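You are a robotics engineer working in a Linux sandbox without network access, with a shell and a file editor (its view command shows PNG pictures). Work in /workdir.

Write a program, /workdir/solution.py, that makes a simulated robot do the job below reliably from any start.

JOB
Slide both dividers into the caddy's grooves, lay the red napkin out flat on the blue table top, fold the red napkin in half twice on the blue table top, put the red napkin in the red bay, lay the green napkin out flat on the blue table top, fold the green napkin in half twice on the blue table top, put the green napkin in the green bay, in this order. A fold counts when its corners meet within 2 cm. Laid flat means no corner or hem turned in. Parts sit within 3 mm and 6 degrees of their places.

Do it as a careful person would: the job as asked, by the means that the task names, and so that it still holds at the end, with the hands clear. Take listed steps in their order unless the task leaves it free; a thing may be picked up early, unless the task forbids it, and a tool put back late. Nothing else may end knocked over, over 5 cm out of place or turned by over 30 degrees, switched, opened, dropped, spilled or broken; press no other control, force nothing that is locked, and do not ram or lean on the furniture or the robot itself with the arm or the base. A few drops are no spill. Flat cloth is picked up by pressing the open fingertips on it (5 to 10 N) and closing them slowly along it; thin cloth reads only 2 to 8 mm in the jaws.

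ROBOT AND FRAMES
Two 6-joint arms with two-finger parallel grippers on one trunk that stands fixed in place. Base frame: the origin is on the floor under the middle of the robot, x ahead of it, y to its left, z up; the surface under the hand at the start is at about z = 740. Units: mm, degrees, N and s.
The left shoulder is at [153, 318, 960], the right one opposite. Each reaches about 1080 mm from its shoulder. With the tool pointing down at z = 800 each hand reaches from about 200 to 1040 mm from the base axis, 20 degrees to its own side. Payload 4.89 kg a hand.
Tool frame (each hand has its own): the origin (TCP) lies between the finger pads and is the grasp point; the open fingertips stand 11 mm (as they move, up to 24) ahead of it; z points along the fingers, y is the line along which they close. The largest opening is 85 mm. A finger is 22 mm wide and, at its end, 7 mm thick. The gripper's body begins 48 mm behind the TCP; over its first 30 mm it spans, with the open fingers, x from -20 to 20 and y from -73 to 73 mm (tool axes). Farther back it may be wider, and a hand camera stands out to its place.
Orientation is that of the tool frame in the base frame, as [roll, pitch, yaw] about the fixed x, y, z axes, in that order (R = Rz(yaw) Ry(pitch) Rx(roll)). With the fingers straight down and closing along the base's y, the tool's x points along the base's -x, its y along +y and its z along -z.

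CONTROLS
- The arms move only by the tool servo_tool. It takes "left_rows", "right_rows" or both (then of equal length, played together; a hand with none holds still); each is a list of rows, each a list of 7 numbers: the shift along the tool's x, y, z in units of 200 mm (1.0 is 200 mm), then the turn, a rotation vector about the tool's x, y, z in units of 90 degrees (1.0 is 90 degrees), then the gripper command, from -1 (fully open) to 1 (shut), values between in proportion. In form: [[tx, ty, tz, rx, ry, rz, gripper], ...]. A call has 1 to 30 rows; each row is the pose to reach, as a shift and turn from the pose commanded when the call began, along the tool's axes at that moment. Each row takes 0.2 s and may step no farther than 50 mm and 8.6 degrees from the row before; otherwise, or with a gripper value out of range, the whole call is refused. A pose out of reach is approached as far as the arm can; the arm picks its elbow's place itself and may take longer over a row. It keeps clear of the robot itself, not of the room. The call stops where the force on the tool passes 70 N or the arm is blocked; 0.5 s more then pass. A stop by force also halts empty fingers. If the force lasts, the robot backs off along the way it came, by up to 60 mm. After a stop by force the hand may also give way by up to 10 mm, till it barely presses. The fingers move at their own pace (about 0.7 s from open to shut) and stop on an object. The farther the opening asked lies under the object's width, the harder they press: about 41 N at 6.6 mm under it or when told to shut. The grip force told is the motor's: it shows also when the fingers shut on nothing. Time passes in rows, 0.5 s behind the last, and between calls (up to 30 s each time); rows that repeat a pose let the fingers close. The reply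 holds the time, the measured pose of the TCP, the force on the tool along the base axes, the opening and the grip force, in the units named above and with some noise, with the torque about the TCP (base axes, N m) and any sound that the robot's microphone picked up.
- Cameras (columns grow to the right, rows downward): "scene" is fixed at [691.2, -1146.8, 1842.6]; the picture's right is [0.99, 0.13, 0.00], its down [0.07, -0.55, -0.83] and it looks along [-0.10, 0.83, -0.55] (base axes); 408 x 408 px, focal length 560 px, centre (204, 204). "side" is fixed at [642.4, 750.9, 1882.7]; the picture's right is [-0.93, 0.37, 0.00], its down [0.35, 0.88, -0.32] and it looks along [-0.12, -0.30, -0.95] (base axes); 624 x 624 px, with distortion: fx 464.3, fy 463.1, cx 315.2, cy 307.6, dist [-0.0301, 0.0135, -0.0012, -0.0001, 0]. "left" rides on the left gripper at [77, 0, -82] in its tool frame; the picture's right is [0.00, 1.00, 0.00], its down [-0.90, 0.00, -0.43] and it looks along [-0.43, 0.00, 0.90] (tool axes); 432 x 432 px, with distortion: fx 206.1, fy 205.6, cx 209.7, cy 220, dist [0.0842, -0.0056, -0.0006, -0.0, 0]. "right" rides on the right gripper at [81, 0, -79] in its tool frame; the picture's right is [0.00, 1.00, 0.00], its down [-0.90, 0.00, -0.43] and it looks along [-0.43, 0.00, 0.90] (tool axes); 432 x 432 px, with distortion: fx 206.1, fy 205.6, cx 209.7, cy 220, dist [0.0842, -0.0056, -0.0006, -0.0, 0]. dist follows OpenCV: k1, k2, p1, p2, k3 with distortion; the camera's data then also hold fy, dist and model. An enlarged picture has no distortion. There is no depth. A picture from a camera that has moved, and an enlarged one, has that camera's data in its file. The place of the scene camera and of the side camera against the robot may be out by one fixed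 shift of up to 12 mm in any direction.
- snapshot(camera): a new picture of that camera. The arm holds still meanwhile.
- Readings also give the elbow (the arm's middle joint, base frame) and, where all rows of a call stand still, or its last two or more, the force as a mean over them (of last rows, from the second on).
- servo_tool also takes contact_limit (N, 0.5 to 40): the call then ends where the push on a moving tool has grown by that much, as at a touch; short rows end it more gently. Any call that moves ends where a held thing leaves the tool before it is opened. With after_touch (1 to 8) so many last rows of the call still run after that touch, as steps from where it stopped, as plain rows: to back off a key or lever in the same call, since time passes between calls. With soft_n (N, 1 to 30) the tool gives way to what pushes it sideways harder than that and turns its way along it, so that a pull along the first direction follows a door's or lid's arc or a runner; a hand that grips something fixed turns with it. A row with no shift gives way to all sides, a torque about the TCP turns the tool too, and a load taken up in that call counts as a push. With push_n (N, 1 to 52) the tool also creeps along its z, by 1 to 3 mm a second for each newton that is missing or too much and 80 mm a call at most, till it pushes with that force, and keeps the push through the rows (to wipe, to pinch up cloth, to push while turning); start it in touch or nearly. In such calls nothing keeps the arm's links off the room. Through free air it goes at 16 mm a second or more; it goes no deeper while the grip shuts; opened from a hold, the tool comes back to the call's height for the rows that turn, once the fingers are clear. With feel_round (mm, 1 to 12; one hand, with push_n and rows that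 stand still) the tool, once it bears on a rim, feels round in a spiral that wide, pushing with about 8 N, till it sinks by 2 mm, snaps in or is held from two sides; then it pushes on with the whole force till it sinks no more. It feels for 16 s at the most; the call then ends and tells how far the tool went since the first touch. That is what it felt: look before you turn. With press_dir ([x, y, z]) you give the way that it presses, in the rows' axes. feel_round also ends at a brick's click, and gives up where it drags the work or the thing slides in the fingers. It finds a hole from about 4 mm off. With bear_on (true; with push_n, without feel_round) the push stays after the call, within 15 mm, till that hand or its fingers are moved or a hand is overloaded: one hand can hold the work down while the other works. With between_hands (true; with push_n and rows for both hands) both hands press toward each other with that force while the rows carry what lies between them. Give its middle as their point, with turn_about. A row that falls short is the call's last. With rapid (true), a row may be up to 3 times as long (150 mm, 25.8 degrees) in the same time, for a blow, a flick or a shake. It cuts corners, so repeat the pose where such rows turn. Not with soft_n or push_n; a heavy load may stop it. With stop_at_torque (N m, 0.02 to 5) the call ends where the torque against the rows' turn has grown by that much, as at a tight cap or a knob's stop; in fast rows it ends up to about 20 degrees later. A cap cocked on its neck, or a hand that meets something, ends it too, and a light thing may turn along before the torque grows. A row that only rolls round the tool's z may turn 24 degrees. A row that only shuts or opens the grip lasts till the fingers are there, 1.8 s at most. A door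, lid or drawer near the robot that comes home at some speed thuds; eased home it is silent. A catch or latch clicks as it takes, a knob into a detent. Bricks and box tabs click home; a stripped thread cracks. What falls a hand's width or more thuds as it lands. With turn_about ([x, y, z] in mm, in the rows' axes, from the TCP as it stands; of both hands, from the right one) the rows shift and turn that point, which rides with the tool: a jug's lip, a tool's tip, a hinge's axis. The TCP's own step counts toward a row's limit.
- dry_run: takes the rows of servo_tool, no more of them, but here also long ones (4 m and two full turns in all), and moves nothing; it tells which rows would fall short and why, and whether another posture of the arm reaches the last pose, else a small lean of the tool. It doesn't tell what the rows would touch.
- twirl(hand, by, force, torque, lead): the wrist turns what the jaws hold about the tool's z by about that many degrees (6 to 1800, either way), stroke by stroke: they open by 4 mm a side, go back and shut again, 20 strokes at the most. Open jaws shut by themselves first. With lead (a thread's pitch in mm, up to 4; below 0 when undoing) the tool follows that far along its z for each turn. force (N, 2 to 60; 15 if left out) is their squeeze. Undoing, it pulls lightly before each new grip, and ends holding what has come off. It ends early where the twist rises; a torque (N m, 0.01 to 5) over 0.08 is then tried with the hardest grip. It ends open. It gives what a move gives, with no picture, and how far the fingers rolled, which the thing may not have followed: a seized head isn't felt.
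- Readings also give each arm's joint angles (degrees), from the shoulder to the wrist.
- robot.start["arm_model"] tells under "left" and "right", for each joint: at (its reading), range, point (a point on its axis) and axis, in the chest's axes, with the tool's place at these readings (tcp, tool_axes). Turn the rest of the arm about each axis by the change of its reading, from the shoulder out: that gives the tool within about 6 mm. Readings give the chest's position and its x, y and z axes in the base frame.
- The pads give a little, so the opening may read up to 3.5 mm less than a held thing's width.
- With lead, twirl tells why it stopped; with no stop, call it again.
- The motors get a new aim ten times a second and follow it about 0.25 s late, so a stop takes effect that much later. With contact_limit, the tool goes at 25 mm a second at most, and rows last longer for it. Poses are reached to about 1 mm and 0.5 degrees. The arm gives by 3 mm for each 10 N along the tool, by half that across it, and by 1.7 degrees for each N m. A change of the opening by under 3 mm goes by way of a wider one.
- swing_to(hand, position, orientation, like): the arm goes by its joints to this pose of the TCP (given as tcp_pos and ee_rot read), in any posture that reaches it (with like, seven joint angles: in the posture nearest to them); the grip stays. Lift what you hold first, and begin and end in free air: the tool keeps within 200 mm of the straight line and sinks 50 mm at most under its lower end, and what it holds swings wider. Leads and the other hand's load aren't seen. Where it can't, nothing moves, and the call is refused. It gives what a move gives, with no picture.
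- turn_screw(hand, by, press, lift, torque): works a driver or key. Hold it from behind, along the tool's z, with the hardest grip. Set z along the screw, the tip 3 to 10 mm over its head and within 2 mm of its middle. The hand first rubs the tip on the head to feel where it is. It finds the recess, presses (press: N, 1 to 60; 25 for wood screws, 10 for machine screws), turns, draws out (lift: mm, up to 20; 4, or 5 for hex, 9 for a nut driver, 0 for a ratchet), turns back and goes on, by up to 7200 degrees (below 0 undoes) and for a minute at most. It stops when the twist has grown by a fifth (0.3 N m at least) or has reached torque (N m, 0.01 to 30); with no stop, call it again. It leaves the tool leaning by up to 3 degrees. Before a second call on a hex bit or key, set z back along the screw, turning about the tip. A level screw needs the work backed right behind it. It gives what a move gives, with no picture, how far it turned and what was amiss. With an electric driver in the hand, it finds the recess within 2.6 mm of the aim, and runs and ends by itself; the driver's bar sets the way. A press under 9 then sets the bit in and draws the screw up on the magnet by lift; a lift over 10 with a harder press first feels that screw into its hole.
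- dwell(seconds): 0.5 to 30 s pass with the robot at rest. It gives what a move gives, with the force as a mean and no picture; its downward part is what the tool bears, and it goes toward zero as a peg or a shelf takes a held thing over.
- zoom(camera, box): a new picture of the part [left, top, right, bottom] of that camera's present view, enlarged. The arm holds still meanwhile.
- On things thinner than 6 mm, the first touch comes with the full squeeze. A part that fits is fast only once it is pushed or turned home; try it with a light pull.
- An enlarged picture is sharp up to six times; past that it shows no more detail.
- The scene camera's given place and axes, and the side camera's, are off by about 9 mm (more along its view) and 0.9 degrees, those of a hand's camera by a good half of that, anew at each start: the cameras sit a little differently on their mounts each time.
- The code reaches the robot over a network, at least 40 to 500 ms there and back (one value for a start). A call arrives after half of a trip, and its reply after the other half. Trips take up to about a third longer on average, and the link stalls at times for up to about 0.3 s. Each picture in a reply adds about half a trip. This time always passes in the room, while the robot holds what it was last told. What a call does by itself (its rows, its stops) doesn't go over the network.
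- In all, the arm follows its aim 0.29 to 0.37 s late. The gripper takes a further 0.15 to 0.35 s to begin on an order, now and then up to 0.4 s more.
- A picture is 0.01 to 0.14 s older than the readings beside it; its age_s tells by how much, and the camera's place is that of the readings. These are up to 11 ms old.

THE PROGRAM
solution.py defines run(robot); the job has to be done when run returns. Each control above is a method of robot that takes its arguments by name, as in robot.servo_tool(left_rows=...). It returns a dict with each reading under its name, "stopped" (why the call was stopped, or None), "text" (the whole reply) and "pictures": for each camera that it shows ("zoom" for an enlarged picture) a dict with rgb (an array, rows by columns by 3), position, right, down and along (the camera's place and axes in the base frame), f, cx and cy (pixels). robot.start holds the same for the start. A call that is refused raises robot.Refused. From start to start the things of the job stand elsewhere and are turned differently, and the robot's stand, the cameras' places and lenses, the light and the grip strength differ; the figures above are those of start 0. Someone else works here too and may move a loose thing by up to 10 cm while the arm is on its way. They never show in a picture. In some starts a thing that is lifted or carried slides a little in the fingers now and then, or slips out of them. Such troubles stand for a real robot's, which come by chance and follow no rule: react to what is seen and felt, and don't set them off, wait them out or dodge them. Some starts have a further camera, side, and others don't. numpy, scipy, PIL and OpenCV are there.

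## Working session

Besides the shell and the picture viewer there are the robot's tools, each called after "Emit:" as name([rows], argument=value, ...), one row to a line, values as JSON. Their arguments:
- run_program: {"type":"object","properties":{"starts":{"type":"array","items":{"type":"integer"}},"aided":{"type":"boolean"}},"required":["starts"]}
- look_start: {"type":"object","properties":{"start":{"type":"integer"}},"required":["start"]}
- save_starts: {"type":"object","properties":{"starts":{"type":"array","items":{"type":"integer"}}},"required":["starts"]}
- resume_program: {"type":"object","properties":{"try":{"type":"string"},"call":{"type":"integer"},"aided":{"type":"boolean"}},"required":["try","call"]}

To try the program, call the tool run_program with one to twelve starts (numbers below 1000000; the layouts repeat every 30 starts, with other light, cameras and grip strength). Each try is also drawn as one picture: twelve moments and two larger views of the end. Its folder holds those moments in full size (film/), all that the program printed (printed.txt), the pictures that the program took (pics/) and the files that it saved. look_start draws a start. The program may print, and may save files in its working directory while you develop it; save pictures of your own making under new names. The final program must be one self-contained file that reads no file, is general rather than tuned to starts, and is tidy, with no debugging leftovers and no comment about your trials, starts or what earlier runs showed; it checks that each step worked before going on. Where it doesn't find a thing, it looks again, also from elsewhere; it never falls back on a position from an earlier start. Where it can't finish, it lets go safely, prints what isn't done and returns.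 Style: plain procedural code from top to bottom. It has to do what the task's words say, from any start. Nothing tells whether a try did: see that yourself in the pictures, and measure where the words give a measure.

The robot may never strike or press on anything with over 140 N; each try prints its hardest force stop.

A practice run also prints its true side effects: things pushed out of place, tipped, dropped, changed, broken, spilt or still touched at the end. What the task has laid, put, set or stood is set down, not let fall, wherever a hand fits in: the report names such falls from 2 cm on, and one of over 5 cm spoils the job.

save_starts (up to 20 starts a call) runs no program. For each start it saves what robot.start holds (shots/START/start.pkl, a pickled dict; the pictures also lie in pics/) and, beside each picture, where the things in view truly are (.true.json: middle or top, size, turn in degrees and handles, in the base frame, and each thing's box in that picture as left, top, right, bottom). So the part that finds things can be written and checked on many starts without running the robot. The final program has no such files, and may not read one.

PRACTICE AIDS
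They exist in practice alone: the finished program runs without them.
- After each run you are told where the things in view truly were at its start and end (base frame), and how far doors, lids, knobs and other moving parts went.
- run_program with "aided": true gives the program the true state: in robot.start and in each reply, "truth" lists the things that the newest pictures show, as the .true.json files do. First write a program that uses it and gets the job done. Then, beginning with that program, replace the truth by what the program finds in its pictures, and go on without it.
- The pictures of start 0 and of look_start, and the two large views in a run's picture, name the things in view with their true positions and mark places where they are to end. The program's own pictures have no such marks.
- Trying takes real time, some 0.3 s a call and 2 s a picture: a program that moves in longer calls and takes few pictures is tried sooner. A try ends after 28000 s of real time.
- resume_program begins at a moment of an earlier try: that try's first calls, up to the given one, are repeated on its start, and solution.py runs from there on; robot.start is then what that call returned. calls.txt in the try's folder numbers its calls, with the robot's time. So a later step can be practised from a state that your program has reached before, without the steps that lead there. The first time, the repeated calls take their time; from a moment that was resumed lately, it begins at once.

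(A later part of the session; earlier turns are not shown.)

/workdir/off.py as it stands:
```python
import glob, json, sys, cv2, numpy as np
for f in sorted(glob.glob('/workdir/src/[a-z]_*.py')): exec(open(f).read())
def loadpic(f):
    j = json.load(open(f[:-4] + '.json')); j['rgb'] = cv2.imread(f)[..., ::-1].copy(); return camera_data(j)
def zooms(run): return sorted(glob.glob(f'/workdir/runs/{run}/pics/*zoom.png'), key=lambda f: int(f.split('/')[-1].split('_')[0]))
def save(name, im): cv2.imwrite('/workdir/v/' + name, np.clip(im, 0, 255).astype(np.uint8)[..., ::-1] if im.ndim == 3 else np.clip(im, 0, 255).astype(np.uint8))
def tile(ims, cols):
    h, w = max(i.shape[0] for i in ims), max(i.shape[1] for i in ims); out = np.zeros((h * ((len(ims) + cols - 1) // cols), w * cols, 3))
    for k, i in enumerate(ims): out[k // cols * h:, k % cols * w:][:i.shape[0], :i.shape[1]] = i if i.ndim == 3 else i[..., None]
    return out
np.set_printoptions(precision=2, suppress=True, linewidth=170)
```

View /workdir/v/b.png

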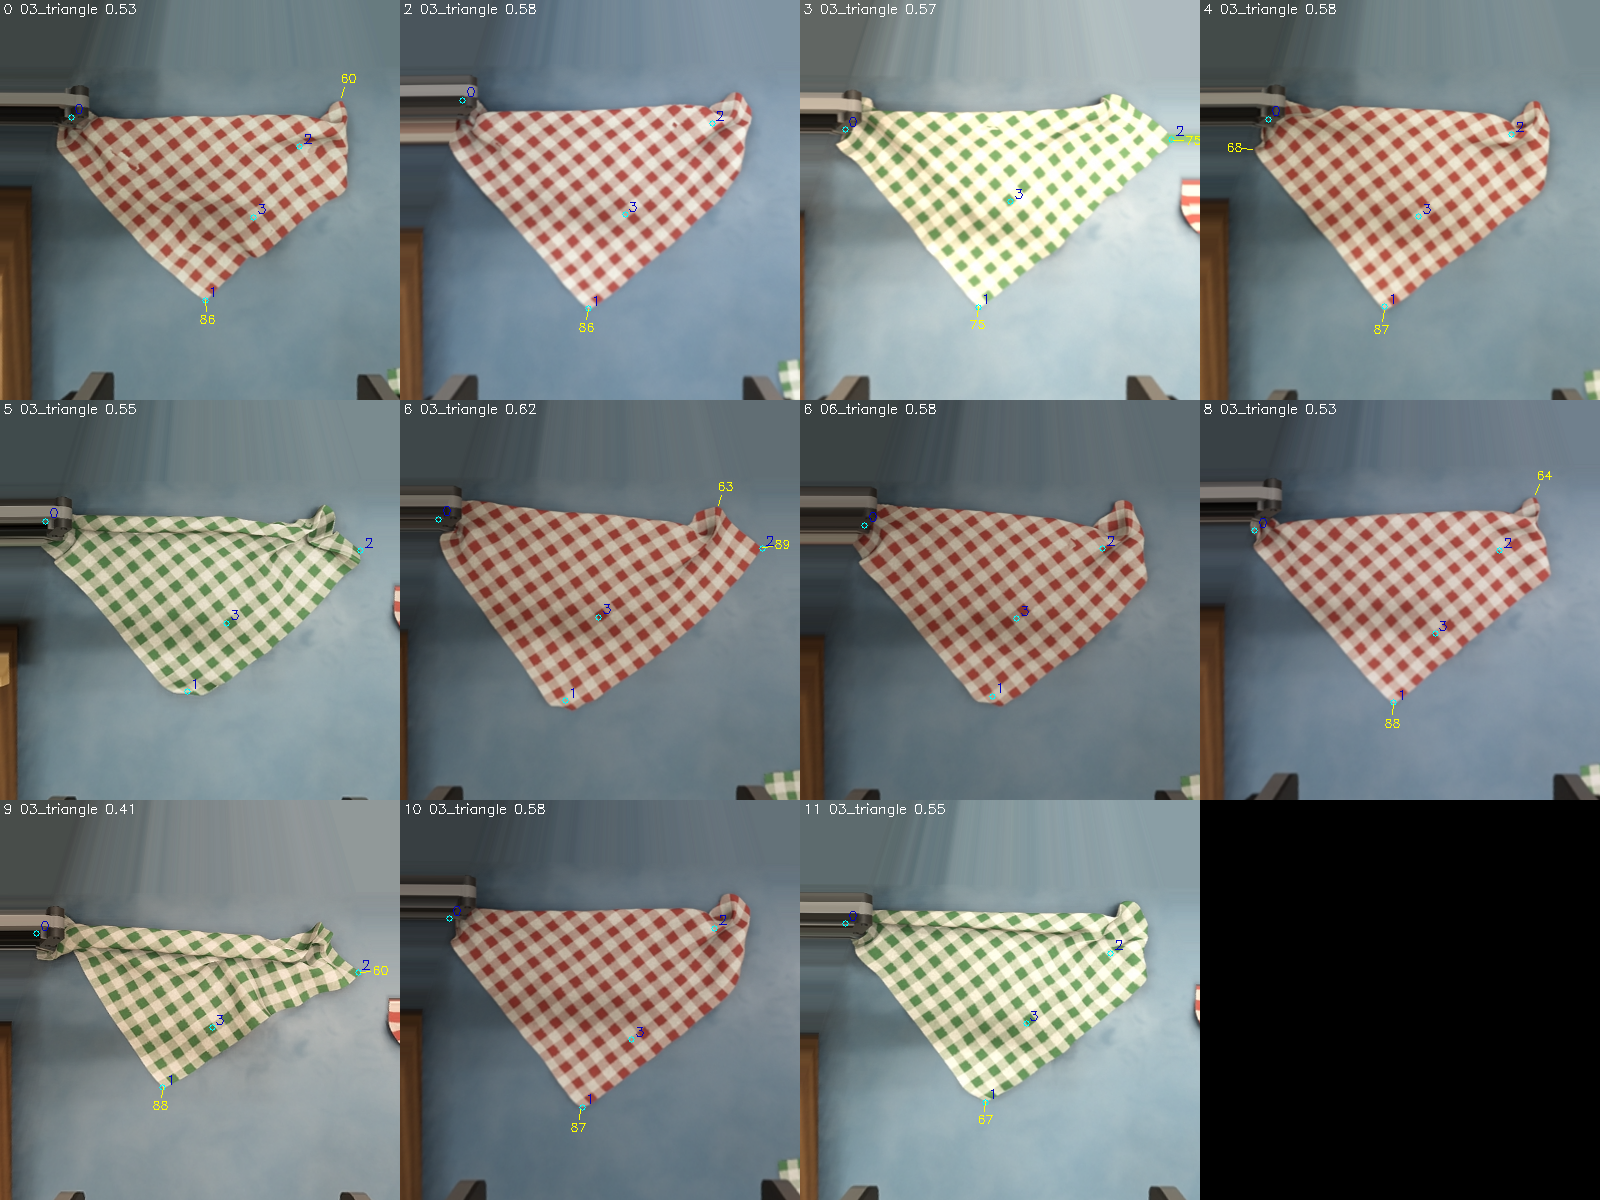

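View /workdir/v/c.png

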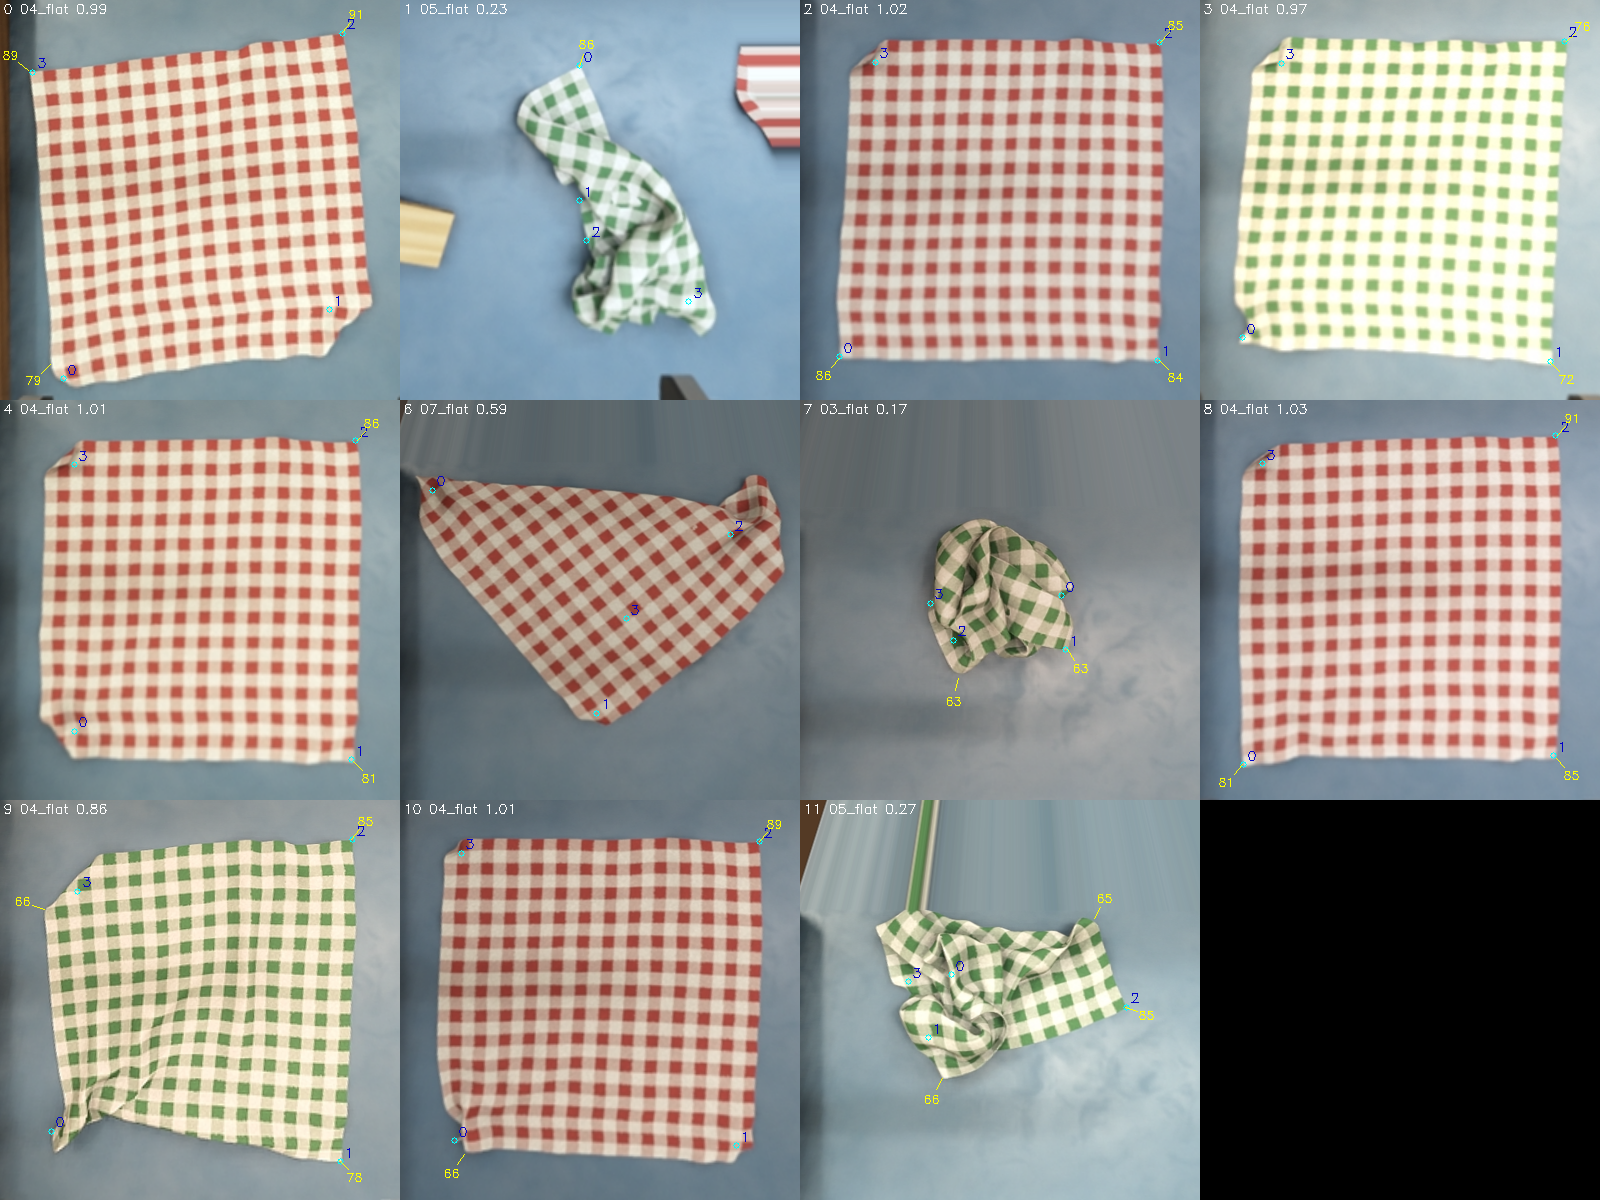

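```bash
cd /workdir; for s in 0 2 3 4 8 9 10; do echo "=== $s"; sed -n '/VIEW 02/,/VIEW 04/p' runs/034_start$s/log.txt | grep -A1 "carried" | grep "^   " | cut -c8-110; done; python3 views.py 034 strip,packet,bay 7 165 270
```

```text
=== 0
([[657, 199, 1015], [665, 331, 809], [650, 506, 951], [641, 402, 828]], 0.23, 1032.0)
([[399, 199, 749], [609, 353, 741], [432, 463, 740], [514, 409, 741]], 0.48, 766.0)
([[379, 240, 1065], [386, 462, 1043], [336, 524, 815], [314, 261, 795]], 0.21, 1081.0)
([[680, 238, 751], [677, 458, 741], [411, 504, 741], [423, 202, 748]], 0.9, 767.0)
=== 2
([[647, 198, 1047], [700, 331, 804], [642, 500, 955], [627, 391, 829]], 0.22, 1047.0)
([[388, 201, 778], [629, 344, 741], [421, 478, 740], [521, 387, 741]], 0.54, 778.0)
([[369, 223, 1090], [388, 476, 1047], [346, 515, 820], [340, 264, 809]], 0.21, 1090.0)
([[669, 222, 781], [686, 480, 741], [417, 505, 741], [437, 235, 761]], 0.92, 781.0)
=== 3
([[664, 201, 1016], [669, 365, 804], [695, 540, 992], [660, 404, 882]], 0.15, 1030.0)
([[405, 203, 751], [610, 355, 742], [393, 544, 774], [490, 400, 741]], 0.5, 774.0)
([[385, 238, 1067], [388, 476, 1039], [307, 502, 813], [353, 249, 829]], 0.19, 1070.0)
([[684, 236, 752], [697, 481, 741], [417, 510, 744], [438, 245, 752]], 0.91, 758.0)
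=== 4
([[660, 199, 1008], [687, 336, 803], [652, 505, 954], [626, 386, 845]], 0.23, 1025.0)
([[399, 199, 742], [615, 333, 747], [423, 474, 741], [511, 372, 741]], 0.53, 763.0)
([[383, 241, 1059], [383, 469, 1052], [357, 493, 820], [348, 238, 831]], 0.19, 1080.0)
([[680, 240, 744], [685, 466, 741], [415, 500, 741], [436, 232, 760]], 0.91, 767.0)
=== 8
([[669, 192, 995], [689, 343, 799], [649, 511, 952], [663, 404, 825]], 0.17, 1025.0)
([[419, 188, 743], [617, 348, 743], [439, 470, 741], [538, 396, 741]], 0.49, 767.0)
([[398, 249, 1048], [388, 471, 1050], [347, 523, 811], [367, 263, 803]], 0.19, 1071.0)
([[701, 245, 741], [690, 471, 741], [414, 509, 741], [422, 234, 753]], 0.91, 758.0)
=== 9
([[650, 188, 1001], [643, 359, 827], [653, 510, 971], [636, 391, 888]], 0.18, 1027.0)
([[391, 184, 741], [571, 335, 741], [407, 544, 742], [503, 392, 741]], 0.4, 769.0)
([[386, 227, 1052], [385, 466, 1044], [336, 493, 804], [376, 235, 845]], 0.18, 1072.0)
([[687, 229, 741], [689, 472, 741], [413, 502, 741], [461, 242, 740]], 0.8, 765.0)
=== 10
([[669, 184, 1009], [680, 333, 798], [646, 503, 953], [650, 396, 838]], 0.18, 1023.0)
([[410, 184, 743], [629, 336, 741], [430, 478, 741], [550, 394, 741]], 0.54, 759.0)
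([[397, 227, 1059], [385, 471, 1045], [350, 506, 804], [370, 238, 802]], 0.18, 1071.0)
([[698, 227, 747], [679, 467, 741], [415, 501, 741], [427, 224, 753]], 0.93, 757.0)
```

View /workdir/v/a.png

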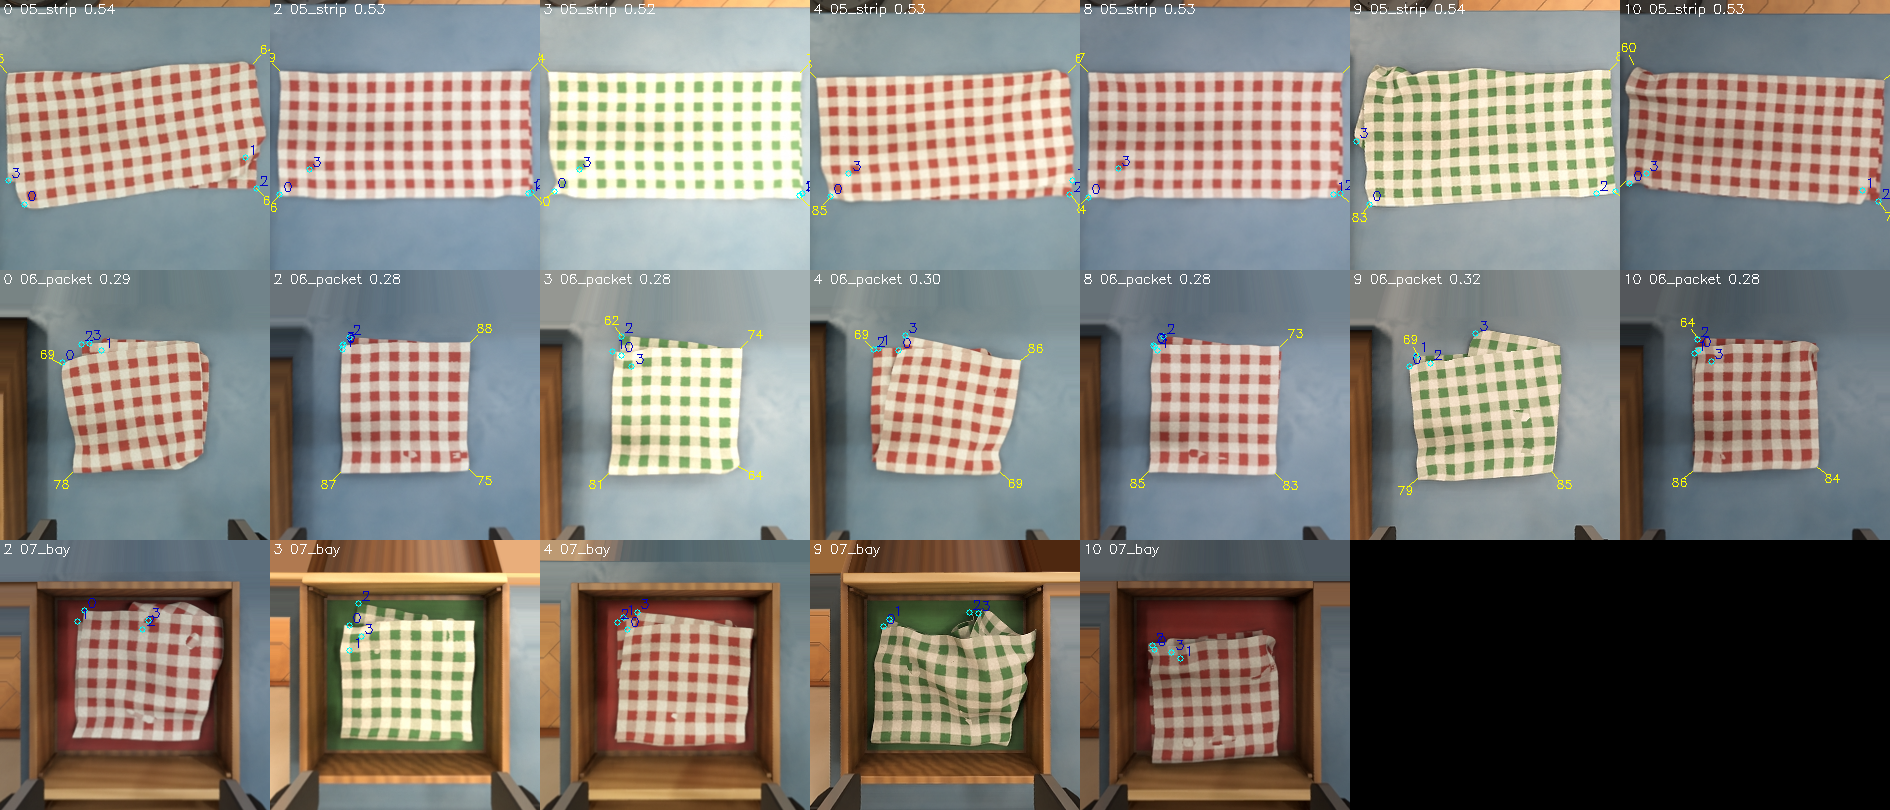

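```bash
cd /workdir; ls; wc -l src/*.py e.py; cat mk.sh
```

```text
dv.py
e.py
kin.py
last.sh
lib0.py
lib1.py
mk.sh
mock.py
mont.py
off.py
per0.py
pics
runs
shots
solution.py
src
src_033
start0
t1.py
tab.py
v
views.py
  172 src/a_motion.py
   80 src/b_camera.py
  143 src/c_caddy.py
   56 src/d_table.py
   40 src/dev.py
  209 src/e_divider.py
   96 src/f_cloth.py
   75 src/g_handle.py
  127 src/h_napkin.py
   30 e.py
 1028 total
#!/bin/bash
cat src/[a-z]_*.py src/dev.py e.py > solution.py; python3 -m pyflakes solution.py 2>/dev/null; python3 -c "import ast;ast.parse(open('/workdir/solution.py').read())"
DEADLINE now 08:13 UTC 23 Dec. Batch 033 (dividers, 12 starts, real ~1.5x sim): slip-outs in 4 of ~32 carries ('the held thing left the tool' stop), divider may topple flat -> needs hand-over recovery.
Divider pivots in jaws (<6 N at one end) -> 12 deg trap. Held/seated divider hides felt inner edges -> measure caddy with empty hand above the middle. Table touch with shut fingers gave one 70 N spike -> dropped (table z=740 always).
Arm static error up to 1-3 mm after a move (no ringing), settle needs a loop. Overexposed cameras exist (start 3 left).
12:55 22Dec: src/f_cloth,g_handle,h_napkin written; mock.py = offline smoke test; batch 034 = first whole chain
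```

```bash
cd /workdir; cat src/a_motion.py src/b_camera.py src/dev.py e.py
```

```text
import cv2
import numpy as np
from scipy import ndimage, optimize
from scipy.spatial.transform import Rotation

HANDS = ('left', 'right')
SHOULDER = {'left': np.array([60.0, 420.0, 960.0]), 'right': np.array([60.0, -420.0, 960.0])}
TIP = 24.0  # the shut fingertips stand this far ahead of the TCP

world = {}  # the robot, its last reply and what has been measured
aim = {}    # per hand: fingertip x, y, z, yaw, lean along x, lean along y, opening
told = {}   # per hand: the tool pose last commanded


# ---------------------------------------------------------------- geometry

def vec(*parts):
    return np.hstack(parts).astype(float)


def norm(v):
    return np.linalg.norm(v, axis=-1)


def unit(v):
    return np.asarray(v, float) / norm(v)


def cross(a, b):
    return a[..., 0] * b[..., 1] - a[..., 1] * b[..., 0]


def heading(v):
    return np.degrees(np.arctan2(v[1], v[0]))


def towards(angle):
    return vec(np.cos(np.radians(angle)), np.sin(np.radians(angle)))


def wrap(angle, low=-180, period=360):
    return (angle - low) % period + low


# ---------------------------------------------------------------- moving

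def reading(hand, name):
    return world['reply'][f'{hand}_{name}']


def measured_pose(hand):
    turn = Rotation.from_euler('xyz', reading(hand, 'ee_rot'), degrees=True)
    return vec(reading(hand, 'tcp_pos')), turn.as_matrix()


def tip_rise(opening):
    """How far open fingertips stand behind shut ones."""
    return TIP + 32.6 - np.sqrt(57.15 ** 2 - (opening / 2 - 4.9) ** 2)


def leaning(lean):
    return Rotation.from_rotvec([lean[1], -lean[0], 0], degrees=True)


def tool_pose(hand, goal):
    """The TCP pose for an aim. The hand leans outward where it would not reach upright."""
    out = goal[:2] - SHOULDER[hand][:2]
    tilts = np.radians(np.arange(0, 35, 0.25))
    ahead = np.sqrt(out @ out - 127 ** 2) - 266 * np.sin(tilts) - 100 * np.cos(tilts)
    above = goal[2] + 266 * np.cos(tilts) - 100 * np.sin(tilts) - SHOULDER[hand][2]
    need = np.degrees(tilts[np.argmax(vec(np.hypot(ahead, above)[:-1], 0) < 820)])
    lean = goal[4:6] + (unit(out) * max(0, need - goal[4:6] @ unit(out)) if need else 0)
    axes = (leaning(lean) * Rotation.from_euler('z', goal[3], degrees=True)).as_matrix() * [-1, 1, -1]
    return goal[:3] - axes[:, 2] * TIP, axes


def wrist_yaw(hand, place, yaw):
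    """The yaw, or the nearest to it, that the wrist can take at this place."""
    out = place - SHOULDER[hand][:2]
    middle = heading(out) + np.degrees(np.arcsin(127 / norm(out))) * (1 if hand == 'left' else -1)
    return middle + np.clip(wrap(yaw - middle), -163, 163)


def take_stock(hand):
    """Make the aim what the arm really does."""
    told[hand] = place, axes = measured_pose(hand)
    fingers = axes[:, 2]
    lean = fingers[:2] / max(norm(fingers[:2]), 1e-9) * np.degrees(np.arccos(min(1, -fingers[2])))
    upright = leaning(lean).inv().apply(axes[:, 1])
    joints = reading(hand, 'joint angles')
    wound = (joints[6] - joints[0]) * (1 if hand == 'left' else -1)
    opening = aim[hand][6] if hand in aim else min(85, reading(hand, 'gripper_width'))
    aim[hand] = vec(place + fingers * TIP, wrap(heading(upright) - 90, wound - 180), lean, opening)


def play(paths, **options):
    """Run the hands through lists of aims. Returns why they ended early, or None."""
    for first in range(0, len(next(iter(paths.values()))), 30):
        rows = {}
        for hand, path in paths.items():
            start, start_axes = told[hand]
            rows[hand + '_rows'] = []
            for aim[hand] in path[first:first + 30]:
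                told[hand] = place, axes = tool_pose(hand, aim[hand])
                turn = Rotation.from_matrix(start_axes.T @ axes).as_rotvec(degrees=True)
                grip = np.clip(1 - 2 * aim[hand][6] / 85, -1, 1)
                rows[hand + '_rows'].append(vec(start_axes.T @ (place - start) / 200, turn / 90, grip).tolist())
        world['reply'] = world['robot'].servo_tool(**rows, **options)
        short = 'out of reach' in world['reply']['text']
        if world['reply']['stopped'] or short:
            for hand in paths:
                take_stock(hand)
            return world['reply']['stopped'] or 'out of reach'
    return None


def to(at=None, z=None, yaw=None, lean=None, opening=None, by=None):
    """A waypoint; what is left out stays as it is."""
    return dict(at=at, z=z, yaw=yaw, lean=lean, opening=opening, by=by)


def reached(start, waypoint):
    goal = start.copy()
    for key, part in (('at', slice(0, 2)), ('z', 2), ('yaw', 3), ('lean', slice(4, 6)), ('opening', 6)):
        if waypoint[key] is not None:
            goal[part] = waypoint[key]
    if waypoint['by'] is not None:
        goal[:3] += waypoint['by']
    return goal


def rows_allowed(hand, path):
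    poses = [tool_pose(hand, goal) for goal in path]
    return all(norm(a[0] - b[0]) < 47 and Rotation.from_matrix(a[1].T @ b[1]).magnitude() < np.radians(7.8)
               for a, b in zip(poses, poses[1:]))


def move(ways, step=45, **options):
    """Move the hands together through their waypoints, by at most step mm a row."""
    paths = {hand: [aim[hand]] for hand in ways}
    for k in range(max(map(len, ways.values()))):
        legs = {hand: (paths[hand][-1], reached(paths[hand][-1], way[k] if k < len(way) else to()))
                for hand, way in ways.items()}
        count = max(1, *(int(np.ceil(norm(b[:3] - a[:3]) / step - 1e-6)) for a, b in legs.values()))
        while not all(rows_allowed(hand, np.linspace(a, b, count + 1)) for hand, (a, b) in legs.items()):
            count += 1
        for hand, (a, b) in legs.items():
            paths[hand] += list(np.linspace(a, b, count + 1)[1:])
    return play({hand: path[1:] for hand, path in paths.items()}, **options)


def go(hand, *waypoints, **options):
    return move({hand: waypoints}, **options)


def go_all(hands, *waypoints, **options):
    return move({hand: waypoints for hand in hands}, **options)


def settle(*hands, within=0.4):
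    """Take out the small difference between the aims and the measured poses."""
    goals = {hand: [aim[hand]] for hand in hands}
    for _ in range(4):
        for hand in hands:
            take_stock(hand)
        errors = [norm(aim[hand][:3] - goals[hand][0][:3]) for hand in hands]
        if max(errors) < within:
            aim.update({hand: goals[hand][0] for hand in hands})
            return
        play(goals)


# ---------------------------------------------------------------- cameras

def project(picture, points):
    local = (np.asarray(points, float) - picture['position']) @ picture['axes']
    return local[..., :2] / np.maximum(local[..., 2:], 1e-3) * picture['f'] + picture['centre']


def corrected(picture, error):
    """The picture with its camera shifted and turned by the error of the mount."""
    return dict(picture, position=picture['position'] + picture['axes'] @ error[:3],
                axes=picture['axes'] @ Rotation.from_rotvec(error[3:], degrees=True).as_matrix())


def camera_data(shot):
    return dict(rgb=np.ascontiguousarray(shot['rgb']), position=vec(shot['position']), f=shot['f'],
                axes=np.array([shot['right'], shot['down'], shot['along']], float).T, centre=vec(shot['cx'], shot['cy']) - 0.5)


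def note_camera(hand, shot):
    """Keep the hand camera's data in the tool's frame."""
    place, axes = measured_pose(hand)
    camera = camera_data(shot)
    world['camera', hand] = dict(camera, position=axes.T @ (camera['position'] - place), axes=axes.T @ camera['axes'])
    world['error', hand] = np.zeros(6)


def photo(hand, points=None):
    """An enlarged picture of the hand camera that takes in these points, or else its whole view."""
    camera = world['camera', hand]
    width = len(camera['rgb'])
    box = [0, 0, width, width]
    place, axes = measured_pose(hand)
    if points is not None:
        pixels = np.clip(project(camera, (np.asarray(points) - place) @ axes), 0, width)
        half = np.clip(np.ptp(pixels, axis=0).max() / 2 + 4, 30, width / 2)
        middle = np.clip((pixels.min(0) + pixels.max(0)) / 2, half, width - half)
        box = [int(v) for v in vec(middle - half, middle + half)]
    shot = world['robot'].zoom(camera=hand, box=box)['pictures']['zoom']
    picture = corrected(camera_data(shot), world['error', hand])
    picture['fingers'] = project(picture, place + axes @ vec(15, 0, TIP - tip_rise(aim[hand][6])))[1]
    return picture


def square(centre, size, z):
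    return [vec(vec(centre) + size / 2 * vec(i, j), z) for i in (-1, 1) for j in (-1, 1)]


def on_plane(picture, pixels, z):
    """Where the rays through these pixels meet the level plane at height z."""
    flat = (np.asarray(pixels, float) - picture['centre']) / picture['f']
    rays = flat @ picture['axes'][:, :2].T + picture['axes'][:, 2]
    return picture['position'][:2] + rays[..., :2] * (z - picture['position'][2]) / rays[..., 2:]


def top_view(picture, low, high, z, step=1.0):
    """The picture redrawn from straight above on the plane at height z; rows run along x."""
    x, y = np.meshgrid(np.arange(low[0], high[0], step), np.arange(low[1], high[1], step), indexing='ij')
    pixels = project(picture, np.stack([x, y, np.full(x.shape, z)], -1)).astype(np.float32)
    rgb = cv2.remap(picture['rgb'].astype(np.float32), pixels[..., 0], pixels[..., 1], cv2.INTER_LINEAR,
                    borderMode=cv2.BORDER_REPLICATE)
    seen = ((pixels >= 0) & (pixels <= len(picture['rgb']) - 1)).all(-1)
    return dict(rgb=rgb, seen=seen, origin=vec(low), step=step, places=np.stack([x, y], -1), pixels=pixels)


def sample(view, layer, points):
    index = (np.asarray(points) - view['origin']) / view['step']
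    return ndimage.map_coordinates(layer, [index[..., 0], index[..., 1]], order=1, mode='nearest')


def largest(mask):
    labels, count = ndimage.label(mask)
    return labels == 1 + np.argmax(np.bincount(labels.ravel(), minlength=2)[1:]) if count else mask


def outline(mask):
    """The outer border of a mask as (column, row) pairs."""
    borders = cv2.findContours(mask.astype(np.uint8), cv2.RETR_EXTERNAL, cv2.CHAIN_APPROX_NONE)[0]
    return max(borders, key=len)[:, 0].astype(float)


import time, pickle, os, re
T0 = time.time()
V = {}
_play = play
class Timeout(Exception): pass
def play(paths, **options):
    if world['reply']['clock'] > V.get('cap', 1e9): raise Timeout()
    r = _play(paths, **options)
    if r and 'as was asked' not in r:
        log('   STOP', round(world['reply']['clock'], 1), r, '|', ' | '.join(l for l in world['reply']['text'].split('\n') if 'reach' in l or 'stops so far' in l)[:300])
    return r
_photo = photo
PICS = []
def photo(hand, points=None):
    p = _photo(hand, points)
    PICS.append(p); return p
def begin(robot):
    world['robot'] = robot; world['reply'] = robot.start
    if 'left_tcp_pos' not in world['reply']: world['reply'] = robot.dwell(seconds=0.5)
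    for h in HANDS:
        take_stock(h)
        if aim[h][6] < 12: aim[h][6] = 0
        note_camera(h, robot.start['pictures'].get(h) or robot.snapshot(camera=h)['pictures'][h])
_log = open('log.txt', 'w')
def log(*a): print(*a, file=_log, flush=True)
np.set_printoptions(precision=1, suppress=True, linewidth=200, legacy='1.25')
def things(name): return [t for t in world['reply'].get('truth', []) if t['name'] == name]
def nap():
    t = things(V.get('colour', 'red') + ' napkin')
    return (np.array(t[0]['own_corners']).astype(int).tolist(), t[0]['lies_open'], t[0]['top_z']) if t else None
def trace(tag, *a):
    log(round(world['reply']['clock']), f'[{round(time.time()-T0)}]', tag, *[np.round(v, 2) if isinstance(v, (float, np.ndarray)) else v for v in a])
    if tag in ('divider', 'probe'): log('      truth', [(t['centre'], t['yaw'], t.get('tilt')) for t in things('divider')])
    if tag in ('carried', 'shut'): log('      ', nap())
SHOWN = []
def show(tag, view):
    world['reply'] = world['robot'].dwell(seconds=0.5)
    SHOWN.append(tag); name = f'{len(SHOWN):02d}_{tag}'
    pickle.dump(dict(picture=PICS[-1], colour=V.get('colour'), truth=nap(), world={k: v for k, v in world.items() if k not in ('robot', 'reply')}, box=view and (view['origin'], view['places'][-1, -1]), aim=dict(aim)), open(name + '.pkl', 'wb'))
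    trace('VIEW ' + name, view and round(view['area'], 2), view and [(c['tip'].round().tolist(), round(c['inward']), round(c['score'], 2), c['shade']) for c in find_corners(view)]); log('      ', nap())
def spread_of():
    t = nap()
    if not t: return None
    c = np.array(t[0], float); d = norm(c[:, None] - c[None])
    return np.sort(d[np.triu_indices(4, 1)]).round().tolist(), t[1], t[2]
def topple():
    view = survey(); bar, _ = aim_at_divider(min(spot_dividers(wood_view(view['picture'], *AREA, 3.0)), key=lambda b: b[0]))
    grasp_divider(bar); go('left', to((440, 340), 850, -90, (35, 0)), to(z=772), step=15); go('left', to(opening=50), to(), to(), to(by=(-40, 0, 60)), to(z=950, lean=(0, 0)))
def run(robot):
    begin(robot)
    n = int(re.findall(r'start(\d+)', os.getcwd())[-1]) if 'start' in os.getcwd() else int(robot.start['left_tcp_pos'][0] * 10) % 12
    log('cwd', os.getcwd(), n)
    colour = V['colour'] = ('red', 'green')[n % 2]; V['cap'] = 480; V['gap'] = (220, 235)[n // 2 % 2]
    ok = find_bearings(); trace('bearings', ok, world['caddy'], world['table'].tolist())
    if n in (0, 3): topple()
    for c in SIDE: ok = fit_divider(c); trace('fitted', c, ok); print(c, ok)
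    try:
        for attempt in range(2):
            view = find_napkin(colour); show('heap', view)
            if spread_out(colour, find_corners(view)[0]): break
            put_down()
        view = look('left', colour, (560, 350), 420); show('flat', view); print('flat', spread_of())
        if view['area'] < 0.8: return
        if not fold_once(view): return
        view = look('left', colour, (490, 345), 380); show('strip', view); print('strip', spread_of())
        if not fold_again(view): return
        view = look('left', colour, (480, 290), 260); show('packet', view); print('packet', spread_of())
        if not stow(colour, view): return
        show('bay', look('left', colour, bay_middle(world['caddy'], colour)[:2], 260)); print('bay', spread_of())
    except Timeout: print('cap')
```

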